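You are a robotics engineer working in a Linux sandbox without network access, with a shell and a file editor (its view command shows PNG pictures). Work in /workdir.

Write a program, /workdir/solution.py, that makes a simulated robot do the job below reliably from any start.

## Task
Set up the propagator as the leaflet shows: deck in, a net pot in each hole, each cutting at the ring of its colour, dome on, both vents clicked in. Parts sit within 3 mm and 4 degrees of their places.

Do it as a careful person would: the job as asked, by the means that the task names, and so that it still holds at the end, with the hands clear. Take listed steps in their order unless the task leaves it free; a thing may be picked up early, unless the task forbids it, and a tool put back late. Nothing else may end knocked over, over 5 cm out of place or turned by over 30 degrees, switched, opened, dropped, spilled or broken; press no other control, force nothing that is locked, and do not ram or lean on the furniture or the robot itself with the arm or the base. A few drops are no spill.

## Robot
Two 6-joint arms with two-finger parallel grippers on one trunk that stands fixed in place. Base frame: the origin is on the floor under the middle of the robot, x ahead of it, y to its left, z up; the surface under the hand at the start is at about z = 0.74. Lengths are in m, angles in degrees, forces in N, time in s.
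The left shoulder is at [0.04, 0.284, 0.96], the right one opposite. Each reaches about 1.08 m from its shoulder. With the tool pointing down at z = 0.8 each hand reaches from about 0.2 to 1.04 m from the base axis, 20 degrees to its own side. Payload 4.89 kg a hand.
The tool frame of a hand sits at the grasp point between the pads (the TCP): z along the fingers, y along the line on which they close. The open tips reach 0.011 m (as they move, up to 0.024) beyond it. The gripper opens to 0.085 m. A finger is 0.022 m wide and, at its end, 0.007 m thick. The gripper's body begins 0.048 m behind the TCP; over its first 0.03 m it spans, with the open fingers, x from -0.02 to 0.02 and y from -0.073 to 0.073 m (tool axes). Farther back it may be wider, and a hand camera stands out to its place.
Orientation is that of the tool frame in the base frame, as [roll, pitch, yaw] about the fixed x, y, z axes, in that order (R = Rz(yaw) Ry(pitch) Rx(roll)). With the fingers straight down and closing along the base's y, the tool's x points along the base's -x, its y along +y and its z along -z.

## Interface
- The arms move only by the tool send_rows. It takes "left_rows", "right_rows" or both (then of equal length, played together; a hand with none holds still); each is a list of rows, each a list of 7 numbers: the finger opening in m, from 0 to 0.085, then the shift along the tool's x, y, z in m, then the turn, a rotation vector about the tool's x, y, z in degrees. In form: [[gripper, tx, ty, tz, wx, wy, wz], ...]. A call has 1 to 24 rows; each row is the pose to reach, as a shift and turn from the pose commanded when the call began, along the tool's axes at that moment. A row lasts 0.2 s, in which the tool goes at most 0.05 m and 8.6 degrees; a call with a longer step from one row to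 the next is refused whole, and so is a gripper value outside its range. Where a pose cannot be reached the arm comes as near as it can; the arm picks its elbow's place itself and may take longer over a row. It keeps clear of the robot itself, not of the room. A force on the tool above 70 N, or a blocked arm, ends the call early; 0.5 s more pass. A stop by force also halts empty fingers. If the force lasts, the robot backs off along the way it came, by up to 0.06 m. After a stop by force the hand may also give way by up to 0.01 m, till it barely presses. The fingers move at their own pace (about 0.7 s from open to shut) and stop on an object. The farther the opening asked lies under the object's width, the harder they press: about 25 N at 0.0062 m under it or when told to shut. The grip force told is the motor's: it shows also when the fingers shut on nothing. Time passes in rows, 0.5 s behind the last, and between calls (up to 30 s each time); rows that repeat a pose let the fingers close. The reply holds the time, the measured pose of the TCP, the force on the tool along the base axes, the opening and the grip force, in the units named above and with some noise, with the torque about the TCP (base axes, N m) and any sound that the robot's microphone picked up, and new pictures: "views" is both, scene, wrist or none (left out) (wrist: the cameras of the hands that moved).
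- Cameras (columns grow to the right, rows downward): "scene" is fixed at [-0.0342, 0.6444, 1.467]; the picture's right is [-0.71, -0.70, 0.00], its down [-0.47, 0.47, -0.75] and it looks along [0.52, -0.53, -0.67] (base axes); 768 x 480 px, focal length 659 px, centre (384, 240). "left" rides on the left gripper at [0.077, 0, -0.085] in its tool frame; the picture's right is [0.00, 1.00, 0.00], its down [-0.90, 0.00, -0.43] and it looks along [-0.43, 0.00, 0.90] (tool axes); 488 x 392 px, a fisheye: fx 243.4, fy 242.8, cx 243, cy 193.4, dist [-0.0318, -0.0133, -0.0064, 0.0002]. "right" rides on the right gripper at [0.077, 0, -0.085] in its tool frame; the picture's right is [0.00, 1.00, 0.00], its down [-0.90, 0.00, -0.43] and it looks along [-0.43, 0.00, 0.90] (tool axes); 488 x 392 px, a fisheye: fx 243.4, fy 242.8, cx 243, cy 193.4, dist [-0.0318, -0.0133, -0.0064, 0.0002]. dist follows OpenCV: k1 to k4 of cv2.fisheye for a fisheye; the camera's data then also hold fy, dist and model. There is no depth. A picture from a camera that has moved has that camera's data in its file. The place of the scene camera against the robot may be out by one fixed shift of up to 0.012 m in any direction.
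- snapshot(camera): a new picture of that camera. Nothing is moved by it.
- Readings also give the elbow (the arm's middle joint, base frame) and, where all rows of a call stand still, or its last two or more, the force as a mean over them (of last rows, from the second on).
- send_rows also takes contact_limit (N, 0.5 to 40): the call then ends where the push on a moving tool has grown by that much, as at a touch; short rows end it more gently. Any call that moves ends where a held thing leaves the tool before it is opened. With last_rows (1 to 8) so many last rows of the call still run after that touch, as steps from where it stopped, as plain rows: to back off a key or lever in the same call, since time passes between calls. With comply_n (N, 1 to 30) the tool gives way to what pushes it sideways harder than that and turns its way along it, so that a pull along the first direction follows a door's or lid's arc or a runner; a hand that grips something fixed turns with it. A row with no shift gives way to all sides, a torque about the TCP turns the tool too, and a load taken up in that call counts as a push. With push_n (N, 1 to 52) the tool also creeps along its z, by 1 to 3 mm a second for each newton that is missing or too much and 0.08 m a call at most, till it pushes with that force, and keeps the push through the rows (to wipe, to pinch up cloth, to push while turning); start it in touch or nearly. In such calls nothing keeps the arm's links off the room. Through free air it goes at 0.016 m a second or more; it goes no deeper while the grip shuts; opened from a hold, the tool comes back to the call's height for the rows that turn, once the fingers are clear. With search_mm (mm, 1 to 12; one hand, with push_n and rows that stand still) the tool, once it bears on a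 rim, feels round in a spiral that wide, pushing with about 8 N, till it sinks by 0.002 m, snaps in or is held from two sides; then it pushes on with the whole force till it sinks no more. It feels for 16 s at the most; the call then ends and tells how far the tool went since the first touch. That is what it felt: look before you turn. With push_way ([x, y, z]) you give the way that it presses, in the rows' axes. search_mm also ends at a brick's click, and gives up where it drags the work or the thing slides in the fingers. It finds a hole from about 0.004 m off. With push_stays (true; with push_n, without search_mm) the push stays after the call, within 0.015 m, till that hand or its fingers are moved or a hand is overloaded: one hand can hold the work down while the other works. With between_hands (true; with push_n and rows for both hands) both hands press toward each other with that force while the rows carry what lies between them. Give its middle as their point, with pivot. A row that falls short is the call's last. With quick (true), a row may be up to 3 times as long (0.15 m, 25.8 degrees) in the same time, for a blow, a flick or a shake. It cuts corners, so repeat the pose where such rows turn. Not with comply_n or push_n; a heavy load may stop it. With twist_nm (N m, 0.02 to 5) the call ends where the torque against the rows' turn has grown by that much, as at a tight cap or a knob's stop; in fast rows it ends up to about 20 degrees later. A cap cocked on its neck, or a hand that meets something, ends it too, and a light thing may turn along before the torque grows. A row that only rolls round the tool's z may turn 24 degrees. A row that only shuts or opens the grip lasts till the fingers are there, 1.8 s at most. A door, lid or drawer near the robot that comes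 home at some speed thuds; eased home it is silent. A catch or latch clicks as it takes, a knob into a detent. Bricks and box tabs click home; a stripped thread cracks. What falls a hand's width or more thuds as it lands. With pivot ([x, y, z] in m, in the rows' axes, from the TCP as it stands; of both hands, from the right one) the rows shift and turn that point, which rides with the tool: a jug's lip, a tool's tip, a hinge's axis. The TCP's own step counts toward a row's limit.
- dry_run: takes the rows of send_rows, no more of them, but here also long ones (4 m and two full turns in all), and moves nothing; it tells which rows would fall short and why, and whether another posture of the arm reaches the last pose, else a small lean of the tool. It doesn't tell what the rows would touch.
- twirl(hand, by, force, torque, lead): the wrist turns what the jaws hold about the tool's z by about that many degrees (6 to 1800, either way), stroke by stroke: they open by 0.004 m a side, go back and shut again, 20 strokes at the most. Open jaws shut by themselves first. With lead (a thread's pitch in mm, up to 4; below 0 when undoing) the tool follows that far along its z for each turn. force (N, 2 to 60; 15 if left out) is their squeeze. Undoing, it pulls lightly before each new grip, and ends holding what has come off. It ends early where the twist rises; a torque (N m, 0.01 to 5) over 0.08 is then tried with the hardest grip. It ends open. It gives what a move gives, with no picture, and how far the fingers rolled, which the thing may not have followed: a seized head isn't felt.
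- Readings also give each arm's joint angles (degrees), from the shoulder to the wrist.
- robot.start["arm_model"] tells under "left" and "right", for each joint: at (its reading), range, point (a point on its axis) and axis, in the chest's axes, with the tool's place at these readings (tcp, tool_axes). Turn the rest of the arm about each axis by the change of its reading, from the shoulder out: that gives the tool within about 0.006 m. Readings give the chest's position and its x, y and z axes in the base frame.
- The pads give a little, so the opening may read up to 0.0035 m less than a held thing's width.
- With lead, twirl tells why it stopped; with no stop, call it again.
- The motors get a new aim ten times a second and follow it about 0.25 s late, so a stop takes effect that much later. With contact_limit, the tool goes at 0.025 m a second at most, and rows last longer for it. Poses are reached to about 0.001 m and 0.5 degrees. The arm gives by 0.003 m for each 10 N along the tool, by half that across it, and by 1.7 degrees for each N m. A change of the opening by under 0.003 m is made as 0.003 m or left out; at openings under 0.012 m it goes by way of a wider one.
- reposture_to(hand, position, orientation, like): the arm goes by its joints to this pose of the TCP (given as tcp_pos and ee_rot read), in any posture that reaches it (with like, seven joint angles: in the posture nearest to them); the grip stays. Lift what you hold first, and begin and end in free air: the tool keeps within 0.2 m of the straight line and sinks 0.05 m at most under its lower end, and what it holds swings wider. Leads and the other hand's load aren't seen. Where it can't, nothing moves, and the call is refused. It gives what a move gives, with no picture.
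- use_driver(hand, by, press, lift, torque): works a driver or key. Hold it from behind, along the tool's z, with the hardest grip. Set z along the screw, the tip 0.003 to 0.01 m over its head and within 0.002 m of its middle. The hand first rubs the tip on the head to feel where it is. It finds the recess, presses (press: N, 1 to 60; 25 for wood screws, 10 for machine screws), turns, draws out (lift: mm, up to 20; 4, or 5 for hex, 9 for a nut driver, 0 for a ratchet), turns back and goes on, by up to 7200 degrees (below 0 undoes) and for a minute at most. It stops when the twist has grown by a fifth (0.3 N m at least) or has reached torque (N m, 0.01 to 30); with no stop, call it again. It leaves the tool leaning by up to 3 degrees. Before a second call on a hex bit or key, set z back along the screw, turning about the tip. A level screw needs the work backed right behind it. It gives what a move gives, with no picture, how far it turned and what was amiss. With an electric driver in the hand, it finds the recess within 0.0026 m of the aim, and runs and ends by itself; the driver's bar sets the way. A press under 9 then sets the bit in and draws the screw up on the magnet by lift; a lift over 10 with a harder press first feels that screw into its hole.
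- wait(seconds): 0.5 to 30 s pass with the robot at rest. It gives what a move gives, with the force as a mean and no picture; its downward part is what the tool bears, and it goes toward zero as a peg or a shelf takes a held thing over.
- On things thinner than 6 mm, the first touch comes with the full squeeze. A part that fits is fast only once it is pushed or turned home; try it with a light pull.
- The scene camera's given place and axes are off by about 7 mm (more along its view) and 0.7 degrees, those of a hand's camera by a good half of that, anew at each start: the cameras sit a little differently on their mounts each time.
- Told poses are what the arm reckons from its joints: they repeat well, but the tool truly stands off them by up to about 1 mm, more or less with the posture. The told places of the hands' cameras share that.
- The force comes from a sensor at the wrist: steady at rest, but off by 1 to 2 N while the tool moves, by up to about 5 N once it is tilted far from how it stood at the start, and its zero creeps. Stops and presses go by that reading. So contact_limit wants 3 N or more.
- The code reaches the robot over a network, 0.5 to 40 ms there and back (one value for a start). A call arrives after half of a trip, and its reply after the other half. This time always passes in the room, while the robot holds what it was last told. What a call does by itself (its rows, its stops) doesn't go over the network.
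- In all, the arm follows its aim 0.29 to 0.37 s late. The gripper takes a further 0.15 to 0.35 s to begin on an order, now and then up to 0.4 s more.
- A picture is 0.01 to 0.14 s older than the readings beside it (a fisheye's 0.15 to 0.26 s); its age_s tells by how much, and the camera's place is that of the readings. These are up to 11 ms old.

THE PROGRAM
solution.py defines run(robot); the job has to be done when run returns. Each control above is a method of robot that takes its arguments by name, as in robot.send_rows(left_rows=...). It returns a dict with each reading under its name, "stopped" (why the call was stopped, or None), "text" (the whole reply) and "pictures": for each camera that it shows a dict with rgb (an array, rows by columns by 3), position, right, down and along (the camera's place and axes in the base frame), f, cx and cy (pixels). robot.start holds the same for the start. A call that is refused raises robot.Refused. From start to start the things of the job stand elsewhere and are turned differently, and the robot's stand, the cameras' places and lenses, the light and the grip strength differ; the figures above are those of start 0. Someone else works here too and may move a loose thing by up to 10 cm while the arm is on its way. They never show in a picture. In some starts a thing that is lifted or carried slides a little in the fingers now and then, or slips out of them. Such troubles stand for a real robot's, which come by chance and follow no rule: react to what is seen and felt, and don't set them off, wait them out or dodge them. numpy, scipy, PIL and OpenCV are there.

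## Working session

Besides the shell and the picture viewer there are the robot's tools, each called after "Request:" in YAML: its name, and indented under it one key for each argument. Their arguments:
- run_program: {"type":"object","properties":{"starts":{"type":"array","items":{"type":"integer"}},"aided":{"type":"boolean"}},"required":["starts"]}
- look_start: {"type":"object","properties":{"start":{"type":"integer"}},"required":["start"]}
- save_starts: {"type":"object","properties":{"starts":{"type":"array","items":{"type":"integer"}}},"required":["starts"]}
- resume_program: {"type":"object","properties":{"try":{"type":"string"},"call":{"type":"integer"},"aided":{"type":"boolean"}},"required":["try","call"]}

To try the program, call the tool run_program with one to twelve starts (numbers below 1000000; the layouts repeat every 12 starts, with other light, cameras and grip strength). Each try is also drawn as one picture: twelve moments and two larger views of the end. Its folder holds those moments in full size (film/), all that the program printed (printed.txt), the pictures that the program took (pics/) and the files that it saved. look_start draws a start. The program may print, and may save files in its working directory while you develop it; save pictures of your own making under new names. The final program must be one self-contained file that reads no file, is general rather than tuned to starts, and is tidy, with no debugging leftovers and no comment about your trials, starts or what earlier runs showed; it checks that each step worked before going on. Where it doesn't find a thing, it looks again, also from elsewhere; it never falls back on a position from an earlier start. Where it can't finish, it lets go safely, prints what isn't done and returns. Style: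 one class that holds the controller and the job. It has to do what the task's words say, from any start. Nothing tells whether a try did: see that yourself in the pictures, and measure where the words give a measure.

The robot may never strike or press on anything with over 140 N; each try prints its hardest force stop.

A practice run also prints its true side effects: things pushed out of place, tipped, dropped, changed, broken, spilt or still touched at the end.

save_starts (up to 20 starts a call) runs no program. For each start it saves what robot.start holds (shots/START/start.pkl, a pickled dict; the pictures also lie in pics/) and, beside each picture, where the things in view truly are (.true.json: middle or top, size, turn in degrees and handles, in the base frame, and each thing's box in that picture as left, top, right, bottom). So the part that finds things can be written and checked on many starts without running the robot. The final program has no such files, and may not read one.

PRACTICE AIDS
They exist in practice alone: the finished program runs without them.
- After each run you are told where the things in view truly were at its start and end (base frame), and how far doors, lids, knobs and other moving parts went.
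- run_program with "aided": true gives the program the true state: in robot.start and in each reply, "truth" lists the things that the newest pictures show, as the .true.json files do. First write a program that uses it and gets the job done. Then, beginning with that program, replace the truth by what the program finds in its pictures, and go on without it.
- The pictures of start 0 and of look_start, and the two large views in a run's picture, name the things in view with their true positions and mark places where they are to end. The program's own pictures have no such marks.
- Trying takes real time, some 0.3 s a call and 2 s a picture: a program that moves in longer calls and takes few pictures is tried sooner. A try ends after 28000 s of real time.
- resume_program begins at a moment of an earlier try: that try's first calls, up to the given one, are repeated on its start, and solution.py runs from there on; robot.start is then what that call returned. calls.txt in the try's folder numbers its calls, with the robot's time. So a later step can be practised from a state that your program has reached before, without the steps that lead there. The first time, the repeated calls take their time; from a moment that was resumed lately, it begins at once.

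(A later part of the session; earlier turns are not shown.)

Request:
run_program:
  starts: [12,13,14,15,16,17,18,19,20,21,22,23]
  aided: true

```text
start 12: the program ran to its end; ended at 46 s after 19 calls; force stops 0; side effects: none; picture: runs/010_start12/film.png
truly, at the start (base frame, m): green propagator base middle [0.59, 0.04, 0.777], turned -90.0 degrees; grey cell deck middle [0.595, -0.225, 0.762], turned -90.0 degrees; black net pot middle [0.507, 0.5, 0.758], turned -10.0 degrees; lime cutting middle [0.47, -0.146, 0.801], turned 83.0 degrees; black net pot middle [0.372, 0.397, 0.768], turned 83.0 degrees; lime cutting middle [0.404, -0.374, 0.801], turned -53.0 degrees; black net pot middle [0.435, 0.299, 0.768], turned -90.0 degrees; marbled cutting middle [0.374, -0.035, 0.801], turned -93.0 degrees; black net pot middle [0.479, 0.241, 0.768], turned -88.0 degrees; marbled cutting middle [0.398, -0.219, 0.801], turned 133.0 degrees; black net pot middle [0.384, 0.18, 0.768], turned 91.0 degrees; purple cutting middle [0.435, -0.089, 0.801], turned 0.0 degrees; black net pot middle [0.435, 0.11, 0.768], turned -90.0 degrees; purple cutting middle [0.381, -0.288, 0.801], turned -73.0 degrees; clear propagator dome middle [0.595, 0.305, 0.809], turned -90.0 degrees; orange air vent middle [0.46, 0.042, 0.758], turned -90.0 degrees
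truly, at the end (base frame, m): green propagator base middle [0.59, 0.04, 0.777], turned -90.0 degrees; grey cell deck middle [0.595, -0.225, 0.762], turned -90.0 degrees; black net pot middle [0.507, 0.5, 0.758], turned -10.0 degrees; lime cutting middle [0.47, -0.146, 0.801], turned 83.0 degrees; black net pot middle [0.372, 0.397, 0.768], turned 83.0 degrees; lime cutting middle [0.404, -0.374, 0.801], turned -53.0 degrees; black net pot middle [0.435, 0.299, 0.768], turned -90.0 degrees; marbled cutting middle [0.374, -0.035, 0.801], turned -93.0 degrees; black net pot middle [0.479, 0.241, 0.768], turned -88.0 degrees; marbled cutting middle [0.398, -0.219, 0.801], turned 133.0 degrees; black net pot middle [0.384, 0.18, 0.768], turned 91.0 degrees; purple cutting middle [0.435, -0.089, 0.801], turned 0.0 degrees; black net pot middle [0.435, 0.11, 0.768], turned -90.0 degrees; purple cutting middle [0.381, -0.288, 0.801], turned -73.0 degrees; clear propagator dome middle [0.595, 0.305, 0.809], turned -90.0 degrees; orange air vent middle [0.46, 0.042, 0.758], turned -90.0 degrees
right [-0.3  0.1 -0.2] 0.1 None
right [ 0.2 -0.4 -0.2] 0.3 None
right [0.5 0.5 0.6] 0.2 None
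right [ 0.1  0.  -0.2] 0.2 None
right [-0.3 -0.2 -0. ] 0.1 None
right [-0.3  0.3  0.2] 0.3 None
right [ 0.3 -0.4 -0.1] 0.2 None
right [-0.2  0.4  0.1] 0.2 None
right [-0.4 -0.2  0.2] 0.1 None
right [-0.3  0.6 -0.1] 0.3 None
right [-1.  -0.6  0.1] 0.1 None
left [ 0.1  0.5 -0.1] 0.2 None
left [ 0.1  0.2 -0. ] 0.2 None
left [-0.2 -0.2 -1.2] 0.1 None
left [-0.5 -0.2  0.1] 0.2 None
left [ 0.6 -0.1  0.1] 0.2 None
left [ 0.   0.1 -0. ] 0.2 None

start 13: the program ran to its end; ended at 47 s after 19 calls; force stops 0; side effects: none; picture: runs/010_start13/film.png
truly, at the start (base frame, m): green propagator base middle [0.54, 0.09, 0.777], turned -90.0 degrees; grey cell deck middle [0.545, -0.175, 0.762], turned -90.0 degrees; black net pot middle [0.48, 0.495, 0.768], turned 106.0 degrees; lime cutting middle [0.33, -0.096, 0.801], turned -97.0 degrees; black net pot middle [0.359, 0.435, 0.768], turned 28.0 degrees; lime cutting middle [0.379, -0.389, 0.756], turned 170.0 degrees; black net pot middle [0.323, 0.326, 0.768], turned -81.0 degrees; marbled cutting middle [0.385, 0.025, 0.801], turned 0.0 degrees; black net pot middle [0.385, 0.286, 0.768], turned -90.0 degrees; marbled cutting middle [0.332, -0.168, 0.801], turned 42.0 degrees; black net pot middle [0.395, 0.224, 0.768], turned 2.0 degrees; purple cutting middle [0.385, -0.039, 0.801], turned 0.0 degrees; black net pot middle [0.326, 0.172, 0.768], turned 179.0 degrees; purple cutting middle [0.385, -0.231, 0.801], turned 0.0 degrees; clear propagator dome middle [0.565, 0.318, 0.809], turned -147.0 degrees; orange air vent middle [0.428, 0.138, 0.758], turned 125.0 degrees
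truly, at the end (base frame, m): green propagator base middle [0.54, 0.09, 0.777], turned -90.0 degrees; grey cell deck middle [0.545, -0.175, 0.762], turned -90.0 degrees; black net pot middle [0.48, 0.495, 0.768], turned 106.0 degrees; lime cutting middle [0.33, -0.096, 0.801], turned -97.0 degrees; black net pot middle [0.359, 0.435, 0.768], turned 28.0 degrees; lime cutting middle [0.379, -0.389, 0.756], turned 170.0 degrees; black net pot middle [0.323, 0.326, 0.768], turned -81.0 degrees; marbled cutting middle [0.385, 0.025, 0.801], turned 0.0 degrees; black net pot middle [0.385, 0.286, 0.768], turned -90.0 degrees; marbled cutting middle [0.332, -0.168, 0.801], turned 42.0 degrees; black net pot middle [0.395, 0.224, 0.768], turned 2.0 degrees; purple cutting middle [0.385, -0.039, 0.801], turned 0.0 degrees; black net pot middle [0.326, 0.172, 0.768], turned 179.0 degrees; purple cutting middle [0.385, -0.231, 0.801], turned 0.0 degrees; clear propagator dome middle [0.565, 0.318, 0.809], turned -147.0 degrees; orange air vent middle [0.428, 0.138, 0.758], turned 125.0 degrees
right [-0.6 -0.6  0.3] 0.3 None
right [-0.1  0.3  0. ] 0.3 None
right [-0.4 -0.2 -0.9] 0.2 None
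right [ 0.2 -0.3 -0.5] 0.4 None
right [0.  0.4 0.3] 0.5 None
right [ 0.4 -0.2  1.1] 0.3 None
right [ 0.2 -0.6 -0. ] 0.2 None
right [0.1 0.4 0.3] 0.2 None
right [ 0.  -0.1 -1. ] 0.4 None
right [-0.2  0.6  0.6] 0.3 None
right [ 1.1 -0.9 -0.1] 0.2 None
left [-0.6  0.3  0.4] 0.1 None
left [ 0.5 -0.1 -0.7] 0.1 None
left [-0.2  0.  -0.5] 0.1 None
left [-0.1  0.1 -0.4] 0.2 None
left [-0.2 -0.5  0.1] 0.1 None
left [0.3 0.5 0.2] 0.2 None

start 14: the program ran to its end; ended at 46 s after 19 calls; force stops 0; side effects: none; picture: runs/010_start14/film.png
truly, at the start (base frame, m): green propagator base middle [0.64, 0.04, 0.777], turned -90.0 degrees; grey cell deck middle [0.645, -0.225, 0.762], turned -90.0 degrees; black net pot middle [0.507, 0.441, 0.768], turned 34.0 degrees; lime cutting middle [0.543, -0.181, 0.801], turned 92.0 degrees; black net pot middle [0.43, 0.364, 0.768], turned -150.0 degrees; lime cutting middle [0.476, -0.438, 0.756], turned -6.0 degrees; black net pot middle [0.485, 0.299, 0.768], turned -90.0 degrees; marbled cutting middle [0.514, -0.071, 0.801], turned 92.0 degrees; black net pot middle [0.485, 0.236, 0.768], turned -90.0 degrees; marbled cutting middle [0.444, -0.197, 0.801], turned -165.0 degrees; black net pot middle [0.434, 0.171, 0.768], turned 177.0 degrees; purple cutting middle [0.442, -0.126, 0.801], turned -153.0 degrees; black net pot middle [0.485, 0.11, 0.768], turned -90.0 degrees; purple cutting middle [0.427, -0.33, 0.801], turned -33.0 degrees; clear propagator dome middle [0.641, 0.284, 0.809], turned 33.0 degrees; orange air vent middle [0.488, 0.053, 0.758], turned -105.0 degrees
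truly, at the end (base frame, m): green propagator base middle [0.64, 0.04, 0.777], turned -90.0 degrees; grey cell deck middle [0.645, -0.225, 0.762], turned -90.0 degrees; black net pot middle [0.507, 0.441, 0.768], turned 34.0 degrees; lime cutting middle [0.543, -0.181, 0.801], turned 92.0 degrees; black net pot middle [0.43, 0.364, 0.768], turned -150.0 degrees; lime cutting middle [0.476, -0.438, 0.756], turned -6.0 degrees; black net pot middle [0.485, 0.299, 0.768], turned -90.0 degrees; marbled cutting middle [0.514, -0.071, 0.801], turned 92.0 degrees; black net pot middle [0.485, 0.236, 0.768], turned -90.0 degrees; marbled cutting middle [0.444, -0.197, 0.801], turned -165.0 degrees; black net pot middle [0.434, 0.171, 0.768], turned 177.0 degrees; purple cutting middle [0.442, -0.126, 0.801], turned -153.0 degrees; black net pot middle [0.485, 0.11, 0.768], turned -90.0 degrees; purple cutting middle [0.427, -0.33, 0.801], turned -33.0 degrees; clear propagator dome middle [0.641, 0.284, 0.809], turned 33.0 degrees; orange air vent middle [0.488, 0.053, 0.758], turned -105.0 degrees
right [ 0.3 -1.  -0.2] 0.4 None
right [-0.9  1.3  0.3] 0.4 None
right [ 0.2 -0.1  0. ] 0.4 None
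right [ 0.7  0.2 -0.5] 0.3 None
right [-0.5 -0.1 -0.5] 0.2 None
right [-1.  -0.2 -0.3] 0.3 None
right [ 0.7 -0.3  0.5] 0.3 None
right [-0.6 -0.   0.5] 0.4 None
right [ 0.4  0.  -0.2] 0.2 None
right [-0.1  0.3 -0.4] 0.1 None
right [-0.5 -0.3 -0.3] 0.2 None
left [ 0.   0.2 -0.2] 0.2 None
left [-0.4  0.4 -0. ] 0.3 None
left [-0.6 -0.4  0.1] 0.2 None
left [ 0.5 -0.1 -0.3] 0.3 None
left [ 0.2  0.4 -0. ] 0.1 None
left [ 0.1  0.  -0. ] 0.1 None

start 15: the program ran to its end; ended at 47 s after 19 calls; force stops 0; side effects: none; picture: runs/010_start15/film.png
truly, at the start (base frame, m): green propagator base middle [0.54, -0.01, 0.777], turned -90.0 degrees; grey cell deck middle [0.545, -0.275, 0.762], turned -90.0 degrees; black net pot middle [0.471, 0.384, 0.768], turned -151.0 degrees; lime cutting middle [0.442, -0.228, 0.801], turned 83.0 degrees; black net pot middle [0.342, 0.264, 0.768], turned -12.0 degrees; lime cutting middle [0.385, -0.395, 0.801], turned 0.0 degrees; black net pot middle [0.429, 0.232, 0.768], turned 71.0 degrees; marbled cutting middle [0.349, -0.064, 0.801], turned -64.0 degrees; black net pot middle [0.281, 0.167, 0.756], turned -80.0 degrees; marbled cutting middle [0.385, -0.267, 0.801], turned 0.0 degrees; black net pot middle [0.394, 0.146, 0.768], turned -61.0 degrees; purple cutting middle [0.419, -0.139, 0.801], turned -165.0 degrees; black net pot middle [0.385, 0.06, 0.768], turned -90.0 degrees; purple cutting middle [0.333, -0.336, 0.801], turned 174.0 degrees; clear propagator dome middle [0.575, 0.223, 0.809], turned -117.0 degrees; orange air vent middle [0.41, -0.008, 0.758], turned -90.0 degrees
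truly, at the end (base frame, m): green propagator base middle [0.54, -0.01, 0.777], turned -90.0 degrees; grey cell deck middle [0.545, -0.275, 0.762], turned -90.0 degrees; black net pot middle [0.471, 0.384, 0.768], turned -151.0 degrees; lime cutting middle [0.442, -0.228, 0.801], turned 83.0 degrees; black net pot middle [0.342, 0.264, 0.768], turned -12.0 degrees; lime cutting middle [0.385, -0.395, 0.801], turned 0.0 degrees; black net pot middle [0.429, 0.232, 0.768], turned 71.0 degrees; marbled cutting middle [0.349, -0.064, 0.801], turned -64.0 degrees; black net pot middle [0.281, 0.167, 0.756], turned -80.0 degrees; marbled cutting middle [0.385, -0.267, 0.801], turned 0.0 degrees; black net pot middle [0.394, 0.146, 0.768], turned -61.0 degrees; purple cutting middle [0.419, -0.139, 0.801], turned -165.0 degrees; black net pot middle [0.385, 0.06, 0.768], turned -90.0 degrees; purple cutting middle [0.333, -0.336, 0.801], turned 174.0 degrees; clear propagator dome middle [0.575, 0.223, 0.809], turned -117.0 degrees; orange air vent middle [0.41, -0.008, 0.758], turned -90.0 degrees
right [ 0.1 -0.3 -0.3] 0.1 None
right [ 0.1 -0.1 -0.1] 0.1 None
right [-0.7  0.3  0.3] 0.2 None
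right [0.  0.5 0.4] 0.1 None
right [ 0.7 -0.5 -0.2] 0.6 None
right [0.  0.2 1.2] 0.2 None
right [ 0.3 -0.4 -0. ] 0.3 None
right [-0.4  0.2 -0.1] 0.4 None
right [-0.1  0.4  0.1] 0.3 None
right [0.3 0.2 0.4] 0.2 None
right [ 0.  -0.3 -0.5] 0.1 None
left [ 0.  -0.2 -0.5] 0.1 None
left [0.7 0.  0.2] 0.1 None
left [-0.6  0.2  0.6] 0.2 None
left [-0.4  0.  -0.3] 0.2 None
left [ 0.3 -0.4 -0.1] 0.0 None
left [ 0.5  0.4 -0.3] 0.3 None

start 16: the program ran to its end; ended at 46 s after 19 calls; force stops 0; side effects: none; picture: runs/010_start16/film.png
truly, at the start (base frame, m): green propagator base middle [0.59, -0.01, 0.777], turned -90.0 degrees; grey cell deck middle [0.595, -0.275, 0.762], turned -90.0 degrees; black net pot middle [0.418, 0.404, 0.768], turned 108.0 degrees; lime cutting middle [0.435, -0.203, 0.801], turned 0.0 degrees; black net pot middle [0.435, 0.336, 0.768], turned 67.0 degrees; lime cutting middle [0.47, -0.415, 0.801], turned -31.0 degrees; black net pot middle [0.375, 0.248, 0.768], turned -15.0 degrees; marbled cutting middle [0.38, -0.063, 0.801], turned -79.0 degrees; black net pot middle [0.442, 0.125, 0.768], turned 176.0 degrees; marbled cutting middle [0.382, -0.273, 0.801], turned 49.0 degrees; black net pot middle [0.372, 0.103, 0.768], turned -125.0 degrees; purple cutting middle [0.468, -0.123, 0.801], turned -40.0 degrees; black net pot middle [0.435, 0.06, 0.768], turned -90.0 degrees; purple cutting middle [0.473, -0.292, 0.801], turned 156.0 degrees; clear propagator dome middle [0.616, 0.26, 0.809], turned 51.0 degrees; orange air vent middle [0.46, -0.008, 0.758], turned -90.0 degrees
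truly, at the end (base frame, m): green propagator base middle [0.59, -0.01, 0.777], turned -90.0 degrees; grey cell deck middle [0.595, -0.275, 0.762], turned -90.0 degrees; black net pot middle [0.418, 0.404, 0.768], turned 108.0 degrees; lime cutting middle [0.435, -0.203, 0.801], turned 0.0 degrees; black net pot middle [0.435, 0.336, 0.768], turned 67.0 degrees; lime cutting middle [0.47, -0.415, 0.801], turned -31.0 degrees; black net pot middle [0.375, 0.248, 0.768], turned -15.0 degrees; marbled cutting middle [0.38, -0.063, 0.801], turned -79.0 degrees; black net pot middle [0.442, 0.125, 0.768], turned 176.0 degrees; marbled cutting middle [0.382, -0.273, 0.801], turned 49.0 degrees; black net pot middle [0.372, 0.103, 0.768], turned -125.0 degrees; purple cutting middle [0.468, -0.123, 0.801], turned -40.0 degrees; black net pot middle [0.435, 0.06, 0.768], turned -90.0 degrees; purple cutting middle [0.473, -0.292, 0.801], turned 156.0 degrees; clear propagator dome middle [0.616, 0.26, 0.809], turned 51.0 degrees; orange air vent middle [0.46, -0.008, 0.758], turned -90.0 degrees
right [-0.  -0.6 -0. ] 0.2 None
right [-0.2  0.6 -0.2] 0.2 None
right [-0.  -0.1  0.6] 0.1 None
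right [ 0.6  0.  -0.1] 0.2 None
right [-0.3 -0.3 -0.2] 0.3 None
right [-0.2  0.8 -0.3] 0.2 None
right [ 0.3 -0.5 -0.6] 0.3 None
right [-0.2  1.2  0.6] 0.4 None
right [ 0.  -0.2  0.6] 0.2 None
right [-0.4 -0.3 -0.8] 0.4 None
right [ 0.6  0.2 -0.5] 0.2 None
left [-0.1  0.2 -0.4] 0.2 None
left [0.1 0.3 0.3] 0.2 None
left [-0.4 -0.7  0.1] 0.1 None
left [-0.3  0.5  0.3] 0.2 None
left [ 1.3  0.5 -0.7] 0.3 None
left [-0.5  0.  -0.4] 0.4 None

start 17: the program ran to its end; ended at 47 s after 19 calls; force stops 0; side effects: none; picture: runs/010_start17/film.png
truly, at the start (base frame, m): green propagator base middle [0.632, -0.052, 0.777], turned 95.0 degrees; grey cell deck middle [0.645, -0.375, 0.762], turned -90.0 degrees; black net pot middle [0.498, 0.303, 0.768], turned -82.0 degrees; lime cutting middle [0.534, -0.296, 0.801], turned 132.0 degrees; black net pot middle [0.43, 0.276, 0.768], turned 121.0 degrees; lime cutting middle [0.529, -0.594, 0.756], turned -7.0 degrees; black net pot middle [0.452, 0.132, 0.768], turned -86.0 degrees; marbled cutting middle [0.485, -0.175, 0.801], turned 0.0 degrees; black net pot middle [0.562, 0.095, 0.768], turned -87.0 degrees; marbled cutting middle [0.485, -0.367, 0.801], turned 0.0 degrees; black net pot middle [0.485, 0.023, 0.768], turned -90.0 degrees; purple cutting middle [0.55, -0.22, 0.801], turned 79.0 degrees; black net pot middle [0.455, -0.043, 0.768], turned 97.0 degrees; purple cutting middle [0.502, -0.467, 0.801], turned -125.0 degrees; clear propagator dome middle [0.686, 0.185, 0.809], turned -97.0 degrees; orange air vent middle [0.51, -0.108, 0.758], turned -90.0 degrees
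truly, at the end (base frame, m): green propagator base middle [0.632, -0.052, 0.777], turned 95.0 degrees; grey cell deck middle [0.645, -0.375, 0.762], turned -90.0 degrees; black net pot middle [0.498, 0.303, 0.768], turned -82.0 degrees; lime cutting middle [0.534, -0.296, 0.801], turned 132.0 degrees; black net pot middle [0.43, 0.276, 0.768], turned 121.0 degrees; lime cutting middle [0.529, -0.594, 0.756], turned -7.0 degrees; black net pot middle [0.452, 0.132, 0.768], turned -86.0 degrees; marbled cutting middle [0.485, -0.175, 0.801], turned 0.0 degrees; black net pot middle [0.562, 0.095, 0.768], turned -87.0 degrees; marbled cutting middle [0.485, -0.367, 0.801], turned 0.0 degrees; black net pot middle [0.485, 0.023, 0.768], turned -90.0 degrees; purple cutting middle [0.55, -0.22, 0.801], turned 79.0 degrees; black net pot middle [0.455, -0.043, 0.768], turned 97.0 degrees; purple cutting middle [0.502, -0.467, 0.801], turned -125.0 degrees; clear propagator dome middle [0.686, 0.185, 0.809], turned -97.0 degrees; orange air vent middle [0.51, -0.108, 0.758], turned -90.0 degrees
right [-0.6 -0.4 -0.2] 0.2 None
right [0.2 0.5 0.2] 0.4 None
right [-0.2 -0.4  0.9] 0.3 None
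right [ 0.5  0.  -0.9] 0.3 None
right [-0.5 -0.3 -0.3] 0.4 None
right [-0.1  0.6  0.1] 0.2 None
right [ 0.2 -0.1 -0. ] 0.6 None
right [-0.1 -0.1 -0.9] 0.5 None
right [-0.3 -0.4 -0. ] 0.1 None
right [-0.6  0.4 -0.2] 0.1 None
right [ 0.  -0.3 -0.1] 0.2 None
left [-0.2  0.3 -0.1] 0.2 None
left [ 0.  -0.3  0.1] 0.2 None
left [ 0.   0.5 -0. ] 0.1 None
left [ 0.  -0.3 -0.2] 0.2 None
left [ 0.1 -0.6 -0.4] 0.3 None
left [0.  0.7 0.7] 0.3 None

start 18: the program ran to its end; ended at 47 s after 19 calls; force stops 0; side effects: none; picture: runs/010_start18/film.png
truly, at the start (base frame, m): green propagator base middle [0.558, 0.01, 0.777], turned -84.0 degrees; grey cell deck middle [0.545, -0.275, 0.762], turned -90.0 degrees; black net pot middle [0.356, 0.397, 0.768], turned -81.0 degrees; lime cutting middle [0.385, -0.203, 0.801], turned 0.0 degrees; black net pot middle [0.385, 0.312, 0.768], turned -90.0 degrees; lime cutting middle [0.393, -0.487, 0.756], turned -164.0 degrees; black net pot middle [0.328, 0.249, 0.768], turned 102.0 degrees; marbled cutting middle [0.326, -0.071, 0.801], turned 135.0 degrees; black net pot middle [0.385, 0.186, 0.768], turned -90.0 degrees; marbled cutting middle [0.337, -0.306, 0.801], turned -148.0 degrees; black net pot middle [0.426, 0.118, 0.768], turned 123.0 degrees; purple cutting middle [0.43, -0.145, 0.801], turned -4.0 degrees; black net pot middle [0.281, 0.1, 0.756], turned -109.0 degrees; purple cutting middle [0.417, -0.339, 0.801], turned -122.0 degrees; clear propagator dome middle [0.57, 0.256, 0.809], turned 13.0 degrees; orange air vent middle [0.417, 0.015, 0.758], turned -68.0 degrees
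truly, at the end (base frame, m): green propagator base middle [0.558, 0.01, 0.777], turned -84.0 degrees; grey cell deck middle [0.545, -0.275, 0.762], turned -90.0 degrees; black net pot middle [0.356, 0.397, 0.768], turned -81.0 degrees; lime cutting middle [0.385, -0.203, 0.801], turned 0.0 degrees; black net pot middle [0.385, 0.312, 0.768], turned -90.0 degrees; lime cutting middle [0.393, -0.487, 0.756], turned -164.0 degrees; black net pot middle [0.328, 0.249, 0.768], turned 102.0 degrees; marbled cutting middle [0.326, -0.071, 0.801], turned 135.0 degrees; black net pot middle [0.385, 0.186, 0.768], turned -90.0 degrees; marbled cutting middle [0.337, -0.306, 0.801], turned -148.0 degrees; black net pot middle [0.426, 0.118, 0.768], turned 123.0 degrees; purple cutting middle [0.43, -0.145, 0.801], turned -4.0 degrees; black net pot middle [0.281, 0.1, 0.756], turned -109.0 degrees; purple cutting middle [0.417, -0.339, 0.801], turned -122.0 degrees; clear propagator dome middle [0.57, 0.256, 0.809], turned 13.0 degrees; orange air vent middle [0.417, 0.015, 0.758], turned -68.0 degrees
right [-0.3 -0.3  0.5] 0.1 None
right [-0.2  0.3  0.2] 0.1 None
right [ 0.1  0.2 -0.6] 0.4 None
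right [ 0.6  0.9 -0.1] 0.2 None
right [ 0.2 -0.6  0.2] 0.6 None
right [ 0.2  0.3 -1.5] 0.3 None
right [ 0.2 -0.7  0.6] 0.3 None
right [ 0.   1.  -0.7] 0.2 None
right [-0.2 -0.2  0.5] 0.2 None
right [-0.5  0.3 -0. ] 0.4 None
right [ 0.8 -0.2 -0.1] 0.2 None
left [-0.5 -0.2 -0.1] 0.3 None
left [ 0.2  0.6 -0.6] 0.5 None
left [-0.4 -0.3 -0.1] 0.1 None
left [0.4 0.5 0.9] 0.2 None
left [-0.6 -1.3 -1.5] 0.3 None
left [0.3 0.4 0.3] 0.5 None

start 19: the program ran to its end; ended at 46 s after 19 calls; force stops 0; side effects: none; picture: runs/010_start19/film.png
truly, at the start (base frame, m): green propagator base middle [0.671, -0.033, 0.777], turned 89.0 degrees; grey cell deck middle [0.648, -0.292, 0.762], turned -114.0 degrees; black net pot middle [0.423, 0.419, 0.768], turned 149.0 degrees; lime cutting middle [0.431, -0.188, 0.801], turned 141.0 degrees; black net pot middle [0.464, 0.327, 0.768], turned -89.0 degrees; lime cutting middle [0.503, -0.483, 0.757], turned 175.0 degrees; black net pot middle [0.417, 0.231, 0.768], turned -70.0 degrees; marbled cutting middle [0.468, -0.06, 0.801], turned 1.0 degrees; black net pot middle [0.483, 0.158, 0.768], turned 36.0 degrees; marbled cutting middle [0.47, -0.252, 0.801], turned 1.0 degrees; black net pot middle [0.413, 0.135, 0.768], turned -177.0 degrees; purple cutting middle [0.469, -0.124, 0.801], turned 1.0 degrees; black net pot middle [0.467, 0.075, 0.768], turned -89.0 degrees; purple cutting middle [0.429, -0.311, 0.801], turned -124.0 degrees; clear propagator dome middle [0.659, 0.301, 0.809], turned -180.0 degrees; orange air vent middle [0.493, 0.007, 0.758], turned -89.0 degrees
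truly, at the end (base frame, m): green propagator base middle [0.671, -0.033, 0.777], turned 89.0 degrees; grey cell deck middle [0.648, -0.292, 0.762], turned -114.0 degrees; black net pot middle [0.423, 0.419, 0.768], turned 149.0 degrees; lime cutting middle [0.431, -0.188, 0.801], turned 141.0 degrees; black net pot middle [0.464, 0.327, 0.768], turned -89.0 degrees; lime cutting middle [0.503, -0.483, 0.757], turned 175.0 degrees; black net pot middle [0.417, 0.231, 0.768], turned -70.0 degrees; marbled cutting middle [0.468, -0.06, 0.801], turned 1.0 degrees; black net pot middle [0.483, 0.158, 0.768], turned 36.0 degrees; marbled cutting middle [0.47, -0.252, 0.801], turned 1.0 degrees; black net pot middle [0.413, 0.135, 0.768], turned -177.0 degrees; purple cutting middle [0.469, -0.124, 0.801], turned 1.0 degrees; black net pot middle [0.467, 0.075, 0.768], turned -89.0 degrees; purple cutting middle [0.429, -0.311, 0.801], turned -124.0 degrees; clear propagator dome middle [0.659, 0.301, 0.809], turned -180.0 degrees; orange air vent middle [0.493, 0.007, 0.758], turned -89.0 degrees
right [-0.5 -0.2 -0.1] 0.1 None
right [ 0.9 -0.5  0. ] 0.1 None
right [-0.6  0.2  0.5] 0.2 None
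right [ 0.5  0.4 -0.8] 0.4 None
right [-0.1  0.   0.5] 0.3 None
right [-0.7  0.3  0.4] 0.2 None
right [-0.2 -0.2 -0.6] 0.2 None
right [0.3 0.4 0.1] 0.2 None
right [-0.3 -0.5  0.4] 0.2 None
right [0.4 0.5 0.5] 0.2 None
right [ 1.  -0.7  0.5] 0.4 None
left [-1.5  0.2 -0. ] 0.1 None
left [ 0.6  0.2 -0.4] 0.2 None
left [ 0.5  0.3 -0.2] 0.1 None
left [-0.3 -0.2 -0.2] 0.1 None
left [ 0.4 -0.3 -0.4] 0.3 None
left [-0.2  0.6  0.4] 0.5 None

start 20: the program ran to its end; ended at 49 s after 19 calls; force stops 0; side effects: none; picture: runs/010_start20/film.png
truly, at the start (base frame, m): green propagator base middle [0.691, -0.082, 0.777], turned -90.0 degrees; grey cell deck middle [0.697, -0.347, 0.762], turned -90.0 degrees; black net pot middle [0.482, 0.305, 0.768], turned 90.0 degrees; lime cutting middle [0.581, -0.289, 0.801], turned -14.0 degrees; black net pot middle [0.505, 0.222, 0.768], turned 95.0 degrees; lime cutting middle [0.479, -0.489, 0.801], turned -22.0 degrees; black net pot middle [0.497, 0.164, 0.768], turned 2.0 degrees; marbled cutting middle [0.536, -0.148, 0.801], turned 0.0 degrees; black net pot middle [0.471, 0.072, 0.768], turned -127.0 degrees; marbled cutting middle [0.536, -0.34, 0.801], turned 0.0 degrees; black net pot middle [0.535, 0.05, 0.768], turned -90.0 degrees; purple cutting middle [0.536, -0.212, 0.801], turned 0.0 degrees; black net pot middle [0.535, -0.013, 0.768], turned -90.0 degrees; purple cutting middle [0.537, -0.404, 0.801], turned 0.0 degrees; clear propagator dome middle [0.72, 0.204, 0.809], turned -36.0 degrees; orange air vent middle [0.538, -0.085, 0.758], turned 48.0 degrees
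truly, at the end (base frame, m): green propagator base middle [0.691, -0.082, 0.777], turned -90.0 degrees; grey cell deck middle [0.697, -0.347, 0.762], turned -90.0 degrees; black net pot middle [0.482, 0.305, 0.768], turned 90.0 degrees; lime cutting middle [0.581, -0.289, 0.801], turned -14.0 degrees; black net pot middle [0.505, 0.222, 0.768], turned 95.0 degrees; lime cutting middle [0.479, -0.489, 0.801], turned -22.0 degrees; black net pot middle [0.497, 0.164, 0.768], turned 2.0 degrees; marbled cutting middle [0.536, -0.148, 0.801], turned 0.0 degrees; black net pot middle [0.471, 0.072, 0.768], turned -127.0 degrees; marbled cutting middle [0.536, -0.34, 0.801], turned 0.0 degrees; black net pot middle [0.535, 0.05, 0.768], turned -90.0 degrees; purple cutting middle [0.536, -0.212, 0.801], turned 0.0 degrees; black net pot middle [0.535, -0.013, 0.768], turned -90.0 degrees; purple cutting middle [0.537, -0.404, 0.801], turned 0.0 degrees; clear propagator dome middle [0.72, 0.204, 0.809], turned -36.0 degrees; orange air vent middle [0.538, -0.085, 0.758], turned 48.0 degrees
right [ 0.1 -0.4 -0.4] 0.1 None
right [0.1 0.4 0.8] 0.1 None
right [-0.2  0.2 -0.3] 0.4 None
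right [0.3 0.5 0.2] 0.2 None
right [-0.5 -0.4  0.1] 0.4 None
right [-1.2  0.4  0.2] 0.4 None
right [-0.1 -0.2 -0.1] 0.7 None
right [ 0.2  0.1 -0.8] 0.4 None
right [ 0.2 -0.6 -0.1] 0.4 None
right [0.7 0.2 0.5] 0.3 None
right [ 0.2 -0.3 -0. ] 0.4 None
left [-1.   0.1 -0.6] 0.2 None
left [ 0.1 -0.3  0.5] 0.3 None
left [ 0.4  0.  -0.9] 0.4 None
left [-0.4  0.2  1. ] 0.3 None
left [ 0.9  1.3 -1.1] 0.3 None
left [ 0.1 -0.1  0.5] 0.1 None

start 21: the program ran to its end; ended at 46 s after 19 calls; force stops 0; side effects: none; picture: runs/010_start21/film.png
truly, at the start (base frame, m): green propagator base middle [0.561, 0.007, 0.777], turned -86.0 degrees; grey cell deck middle [0.54, -0.227, 0.762], turned -90.0 degrees; black net pot middle [0.429, 0.507, 0.758], turned -5.0 degrees; lime cutting middle [0.331, -0.162, 0.801], turned -108.0 degrees; black net pot middle [0.377, 0.359, 0.768], turned -90.0 degrees; lime cutting middle [0.335, -0.365, 0.801], turned -27.0 degrees; black net pot middle [0.33, 0.294, 0.768], turned -176.0 degrees; marbled cutting middle [0.337, -0.022, 0.801], turned 90.0 degrees; black net pot middle [0.377, 0.233, 0.768], turned -90.0 degrees; marbled cutting middle [0.414, -0.203, 0.801], turned -160.0 degrees; black net pot middle [0.378, 0.17, 0.768], turned -90.0 degrees; purple cutting middle [0.323, -0.1, 0.801], turned -174.0 degrees; black net pot middle [0.378, 0.107, 0.768], turned -90.0 degrees; purple cutting middle [0.349, -0.265, 0.801], turned -85.0 degrees; clear propagator dome middle [0.525, 0.276, 0.809], turned 167.0 degrees; orange air vent middle [0.426, 0.04, 0.758], turned -22.0 degrees
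truly, at the end (base frame, m): green propagator base middle [0.561, 0.007, 0.777], turned -86.0 degrees; grey cell deck middle [0.54, -0.227, 0.762], turned -90.0 degrees; black net pot middle [0.429, 0.507, 0.758], turned -5.0 degrees; lime cutting middle [0.331, -0.162, 0.801], turned -108.0 degrees; black net pot middle [0.377, 0.359, 0.768], turned -90.0 degrees; lime cutting middle [0.335, -0.365, 0.801], turned -27.0 degrees; black net pot middle [0.33, 0.294, 0.768], turned -176.0 degrees; marbled cutting middle [0.337, -0.022, 0.801], turned 90.0 degrees; black net pot middle [0.377, 0.233, 0.768], turned -90.0 degrees; marbled cutting middle [0.414, -0.203, 0.801], turned -160.0 degrees; black net pot middle [0.378, 0.17, 0.768], turned -90.0 degrees; purple cutting middle [0.323, -0.1, 0.801], turned -174.0 degrees; black net pot middle [0.378, 0.107, 0.768], turned -90.0 degrees; purple cutting middle [0.349, -0.265, 0.801], turned -85.0 degrees; clear propagator dome middle [0.525, 0.276, 0.809], turned 167.0 degrees; orange air vent middle [0.426, 0.04, 0.758], turned -22.0 degrees
right [-0.1 -0.9  0.2] 0.2 None
right [0.3 0.3 0.3] 0.1 None
right [-0.2 -0.4 -0.2] 0.2 None
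right [-0.4  0.3  0. ] 0.2 None
right [ 0.7  0.2 -0.3] 0.5 None
right [-0.3 -0.3 -0.7] 0.1 None
right [ 0.4 -0.2 -0. ] 0.6 None
right [-0.1  0.  -0.6] 0.5 None
right [ 0.2  0.4 -0.5] 0.2 None
right [-0.3  0.5 -0.3] 0.2 None
right [ 0.  -0.3 -0.2] 0.3 None
left [-0.9  0.6 -0. ] 0.2 None
left [ 0.  -0.5  1. ] 0.1 None
left [-0.2  0.4 -0.1] 0.3 None
left [-0.4 -0.3  0.8] 0.2 None
left [ 0.6  0.1 -0.8] 0.2 None
left [0.1 0.  0.6] 0.2 None

start 22: the program ran to its end; ended at 48 s after 19 calls; force stops 0; side effects: none; picture: runs/010_start22/film.png
truly, at the start (base frame, m): green propagator base middle [0.7, 0.002, 0.777], turned -91.0 degrees; grey cell deck middle [0.663, -0.272, 0.762], turned -100.0 degrees; black net pot middle [0.502, 0.415, 0.768], turned -78.0 degrees; lime cutting middle [0.479, -0.192, 0.801], turned -103.0 degrees; black net pot middle [0.447, 0.329, 0.758], turned 87.0 degrees; lime cutting middle [0.48, -0.401, 0.801], turned 110.0 degrees; black net pot middle [0.579, 0.229, 0.768], turned 0.0 degrees; marbled cutting middle [0.48, -0.106, 0.801], turned -170.0 degrees; black net pot middle [0.489, 0.186, 0.768], turned -96.0 degrees; marbled cutting middle [0.54, -0.252, 0.801], turned -1.0 degrees; black net pot middle [0.556, 0.162, 0.768], turned -163.0 degrees; purple cutting middle [0.543, -0.124, 0.801], turned -1.0 degrees; black net pot middle [0.433, 0.102, 0.756], turned 89.0 degrees; purple cutting middle [0.539, -0.316, 0.801], turned -1.0 degrees; clear propagator dome middle [0.738, 0.239, 0.809], turned 57.0 degrees; orange air vent middle [0.556, 0.064, 0.758], turned -71.0 degrees
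truly, at the end (base frame, m): green propagator base middle [0.7, 0.002, 0.777], turned -91.0 degrees; grey cell deck middle [0.663, -0.272, 0.762], turned -100.0 degrees; black net pot middle [0.502, 0.415, 0.768], turned -78.0 degrees; lime cutting middle [0.479, -0.192, 0.801], turned -103.0 degrees; black net pot middle [0.447, 0.329, 0.758], turned 87.0 degrees; lime cutting middle [0.48, -0.401, 0.801], turned 110.0 degrees; black net pot middle [0.579, 0.229, 0.768], turned 0.0 degrees; marbled cutting middle [0.48, -0.106, 0.801], turned -170.0 degrees; black net pot middle [0.489, 0.186, 0.768], turned -96.0 degrees; marbled cutting middle [0.54, -0.252, 0.801], turned -1.0 degrees; black net pot middle [0.556, 0.162, 0.768], turned -163.0 degrees; purple cutting middle [0.543, -0.124, 0.801], turned -1.0 degrees; black net pot middle [0.433, 0.102, 0.756], turned 89.0 degrees; purple cutting middle [0.539, -0.316, 0.801], turned -1.0 degrees; clear propagator dome middle [0.738, 0.239, 0.809], turned 57.0 degrees; orange air vent middle [0.556, 0.064, 0.758], turned -71.0 degrees
right [ 0.6 -0.1 -0. ] 0.2 None
right [-0.9  0.4  0. ] 0.1 None
right [ 0.4 -0.3  0.1] 0.3 None
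right [ 0.1  0.8 -0.5] 0.2 None
right [ 0.4 -0.1  0.1] 0.2 None
right [-0.4 -0.2  0.5] 0.1 None
right [0.9 0.  0.3] 0.7 None
right [-0.8 -0.5 -1.5] 0.5 None
right [-0.1  0.1  0.2] 0.2 None
right [ 0.1 -0.1  0.7] 0.1 None
right [ 0.4 -0.3  0.6] 0.2 None
left [-0.2  0.1  0.1] 0.2 None
left [ 0.1  0.6 -0.2] 0.3 None
left [-0.2 -0.   0.2] 0.2 None
left [ 0.6  0.1 -0.1] 0.2 None
left [1.  0.1 0.6] 0.2 None
left [0.3 0.2 0.2] 0.5 None

start 23: the program ran to its end; ended at 47 s after 19 calls; force stops 0; side effects: none; picture: runs/010_start23/film.png
truly, at the start (base frame, m): green propagator base middle [0.69, 0.09, 0.777], turned -90.0 degrees; grey cell deck middle [0.695, -0.175, 0.762], turned -90.0 degrees; black net pot middle [0.61, 0.558, 0.758], turned 14.0 degrees; lime cutting middle [0.573, -0.096, 0.801], turned -49.0 degrees; black net pot middle [0.481, 0.444, 0.768], turned 12.0 degrees; lime cutting middle [0.506, -0.39, 0.757], turned -168.0 degrees; black net pot middle [0.511, 0.369, 0.768], turned 132.0 degrees; marbled cutting middle [0.535, 0.025, 0.801], turned 0.0 degrees; black net pot middle [0.495, 0.289, 0.768], turned 80.0 degrees; marbled cutting middle [0.481, -0.134, 0.801], turned -6.0 degrees; black net pot middle [0.585, 0.262, 0.768], turned -28.0 degrees; purple cutting middle [0.482, -0.057, 0.801], turned 81.0 degrees; black net pot middle [0.535, 0.16, 0.768], turned -90.0 degrees; purple cutting middle [0.535, -0.231, 0.801], turned 0.0 degrees; clear propagator dome middle [0.695, 0.355, 0.809], turned -90.0 degrees; orange air vent middle [0.56, 0.092, 0.758], turned -90.0 degrees
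truly, at the end (base frame, m): green propagator base middle [0.69, 0.09, 0.777], turned -90.0 degrees; grey cell deck middle [0.695, -0.175, 0.762], turned -90.0 degrees; black net pot middle [0.61, 0.558, 0.758], turned 14.0 degrees; lime cutting middle [0.573, -0.096, 0.801], turned -49.0 degrees; black net pot middle [0.481, 0.444, 0.768], turned 12.0 degrees; lime cutting middle [0.506, -0.39, 0.757], turned -168.0 degrees; black net pot middle [0.511, 0.369, 0.768], turned 132.0 degrees; marbled cutting middle [0.535, 0.025, 0.801], turned 0.0 degrees; black net pot middle [0.495, 0.289, 0.768], turned 80.0 degrees; marbled cutting middle [0.481, -0.134, 0.801], turned -6.0 degrees; black net pot middle [0.585, 0.262, 0.768], turned -28.0 degrees; purple cutting middle [0.482, -0.057, 0.801], turned 81.0 degrees; black net pot middle [0.535, 0.16, 0.768], turned -90.0 degrees; purple cutting middle [0.535, -0.231, 0.801], turned 0.0 degrees; clear propagator dome middle [0.695, 0.355, 0.809], turned -90.0 degrees; orange air vent middle [0.56, 0.092, 0.758], turned -90.0 degrees
right [-0.1 -0.2 -0.1] 0.1 None
right [-0.  -0.1  0.4] 0.4 None
right [-0.1  0.5  0.2] 0.3 None
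right [ 0.   0.1 -0.5] 0.6 None
right [-0.1 -0.5 -0.2] 0.5 None
right [-0.7  0.1  0.9] 0.4 None
right [ 0.6 -0.2  0.1] 0.7 None
right [-0.3  0.1  0.2] 0.2 None
right [-0.1 -0.4 -0.3] 0.1 None
right [ 0.8  0.  -0.4] 0.1 None
right [-0.5  0.4  0.8] 0.3 None
left [ 0.1 -0.3  0.5] 0.2 None
left [-0.8  1.  -0.1] 0.1 None
left [-0.1 -0.4 -0.7] 0.1 None
left [-0.9  0.   0.4] 0.4 None
left [-0.4 -0.8 -0.1] 0.1 None
left [ 0.4 -0.2  0.2] 0.1 None
```

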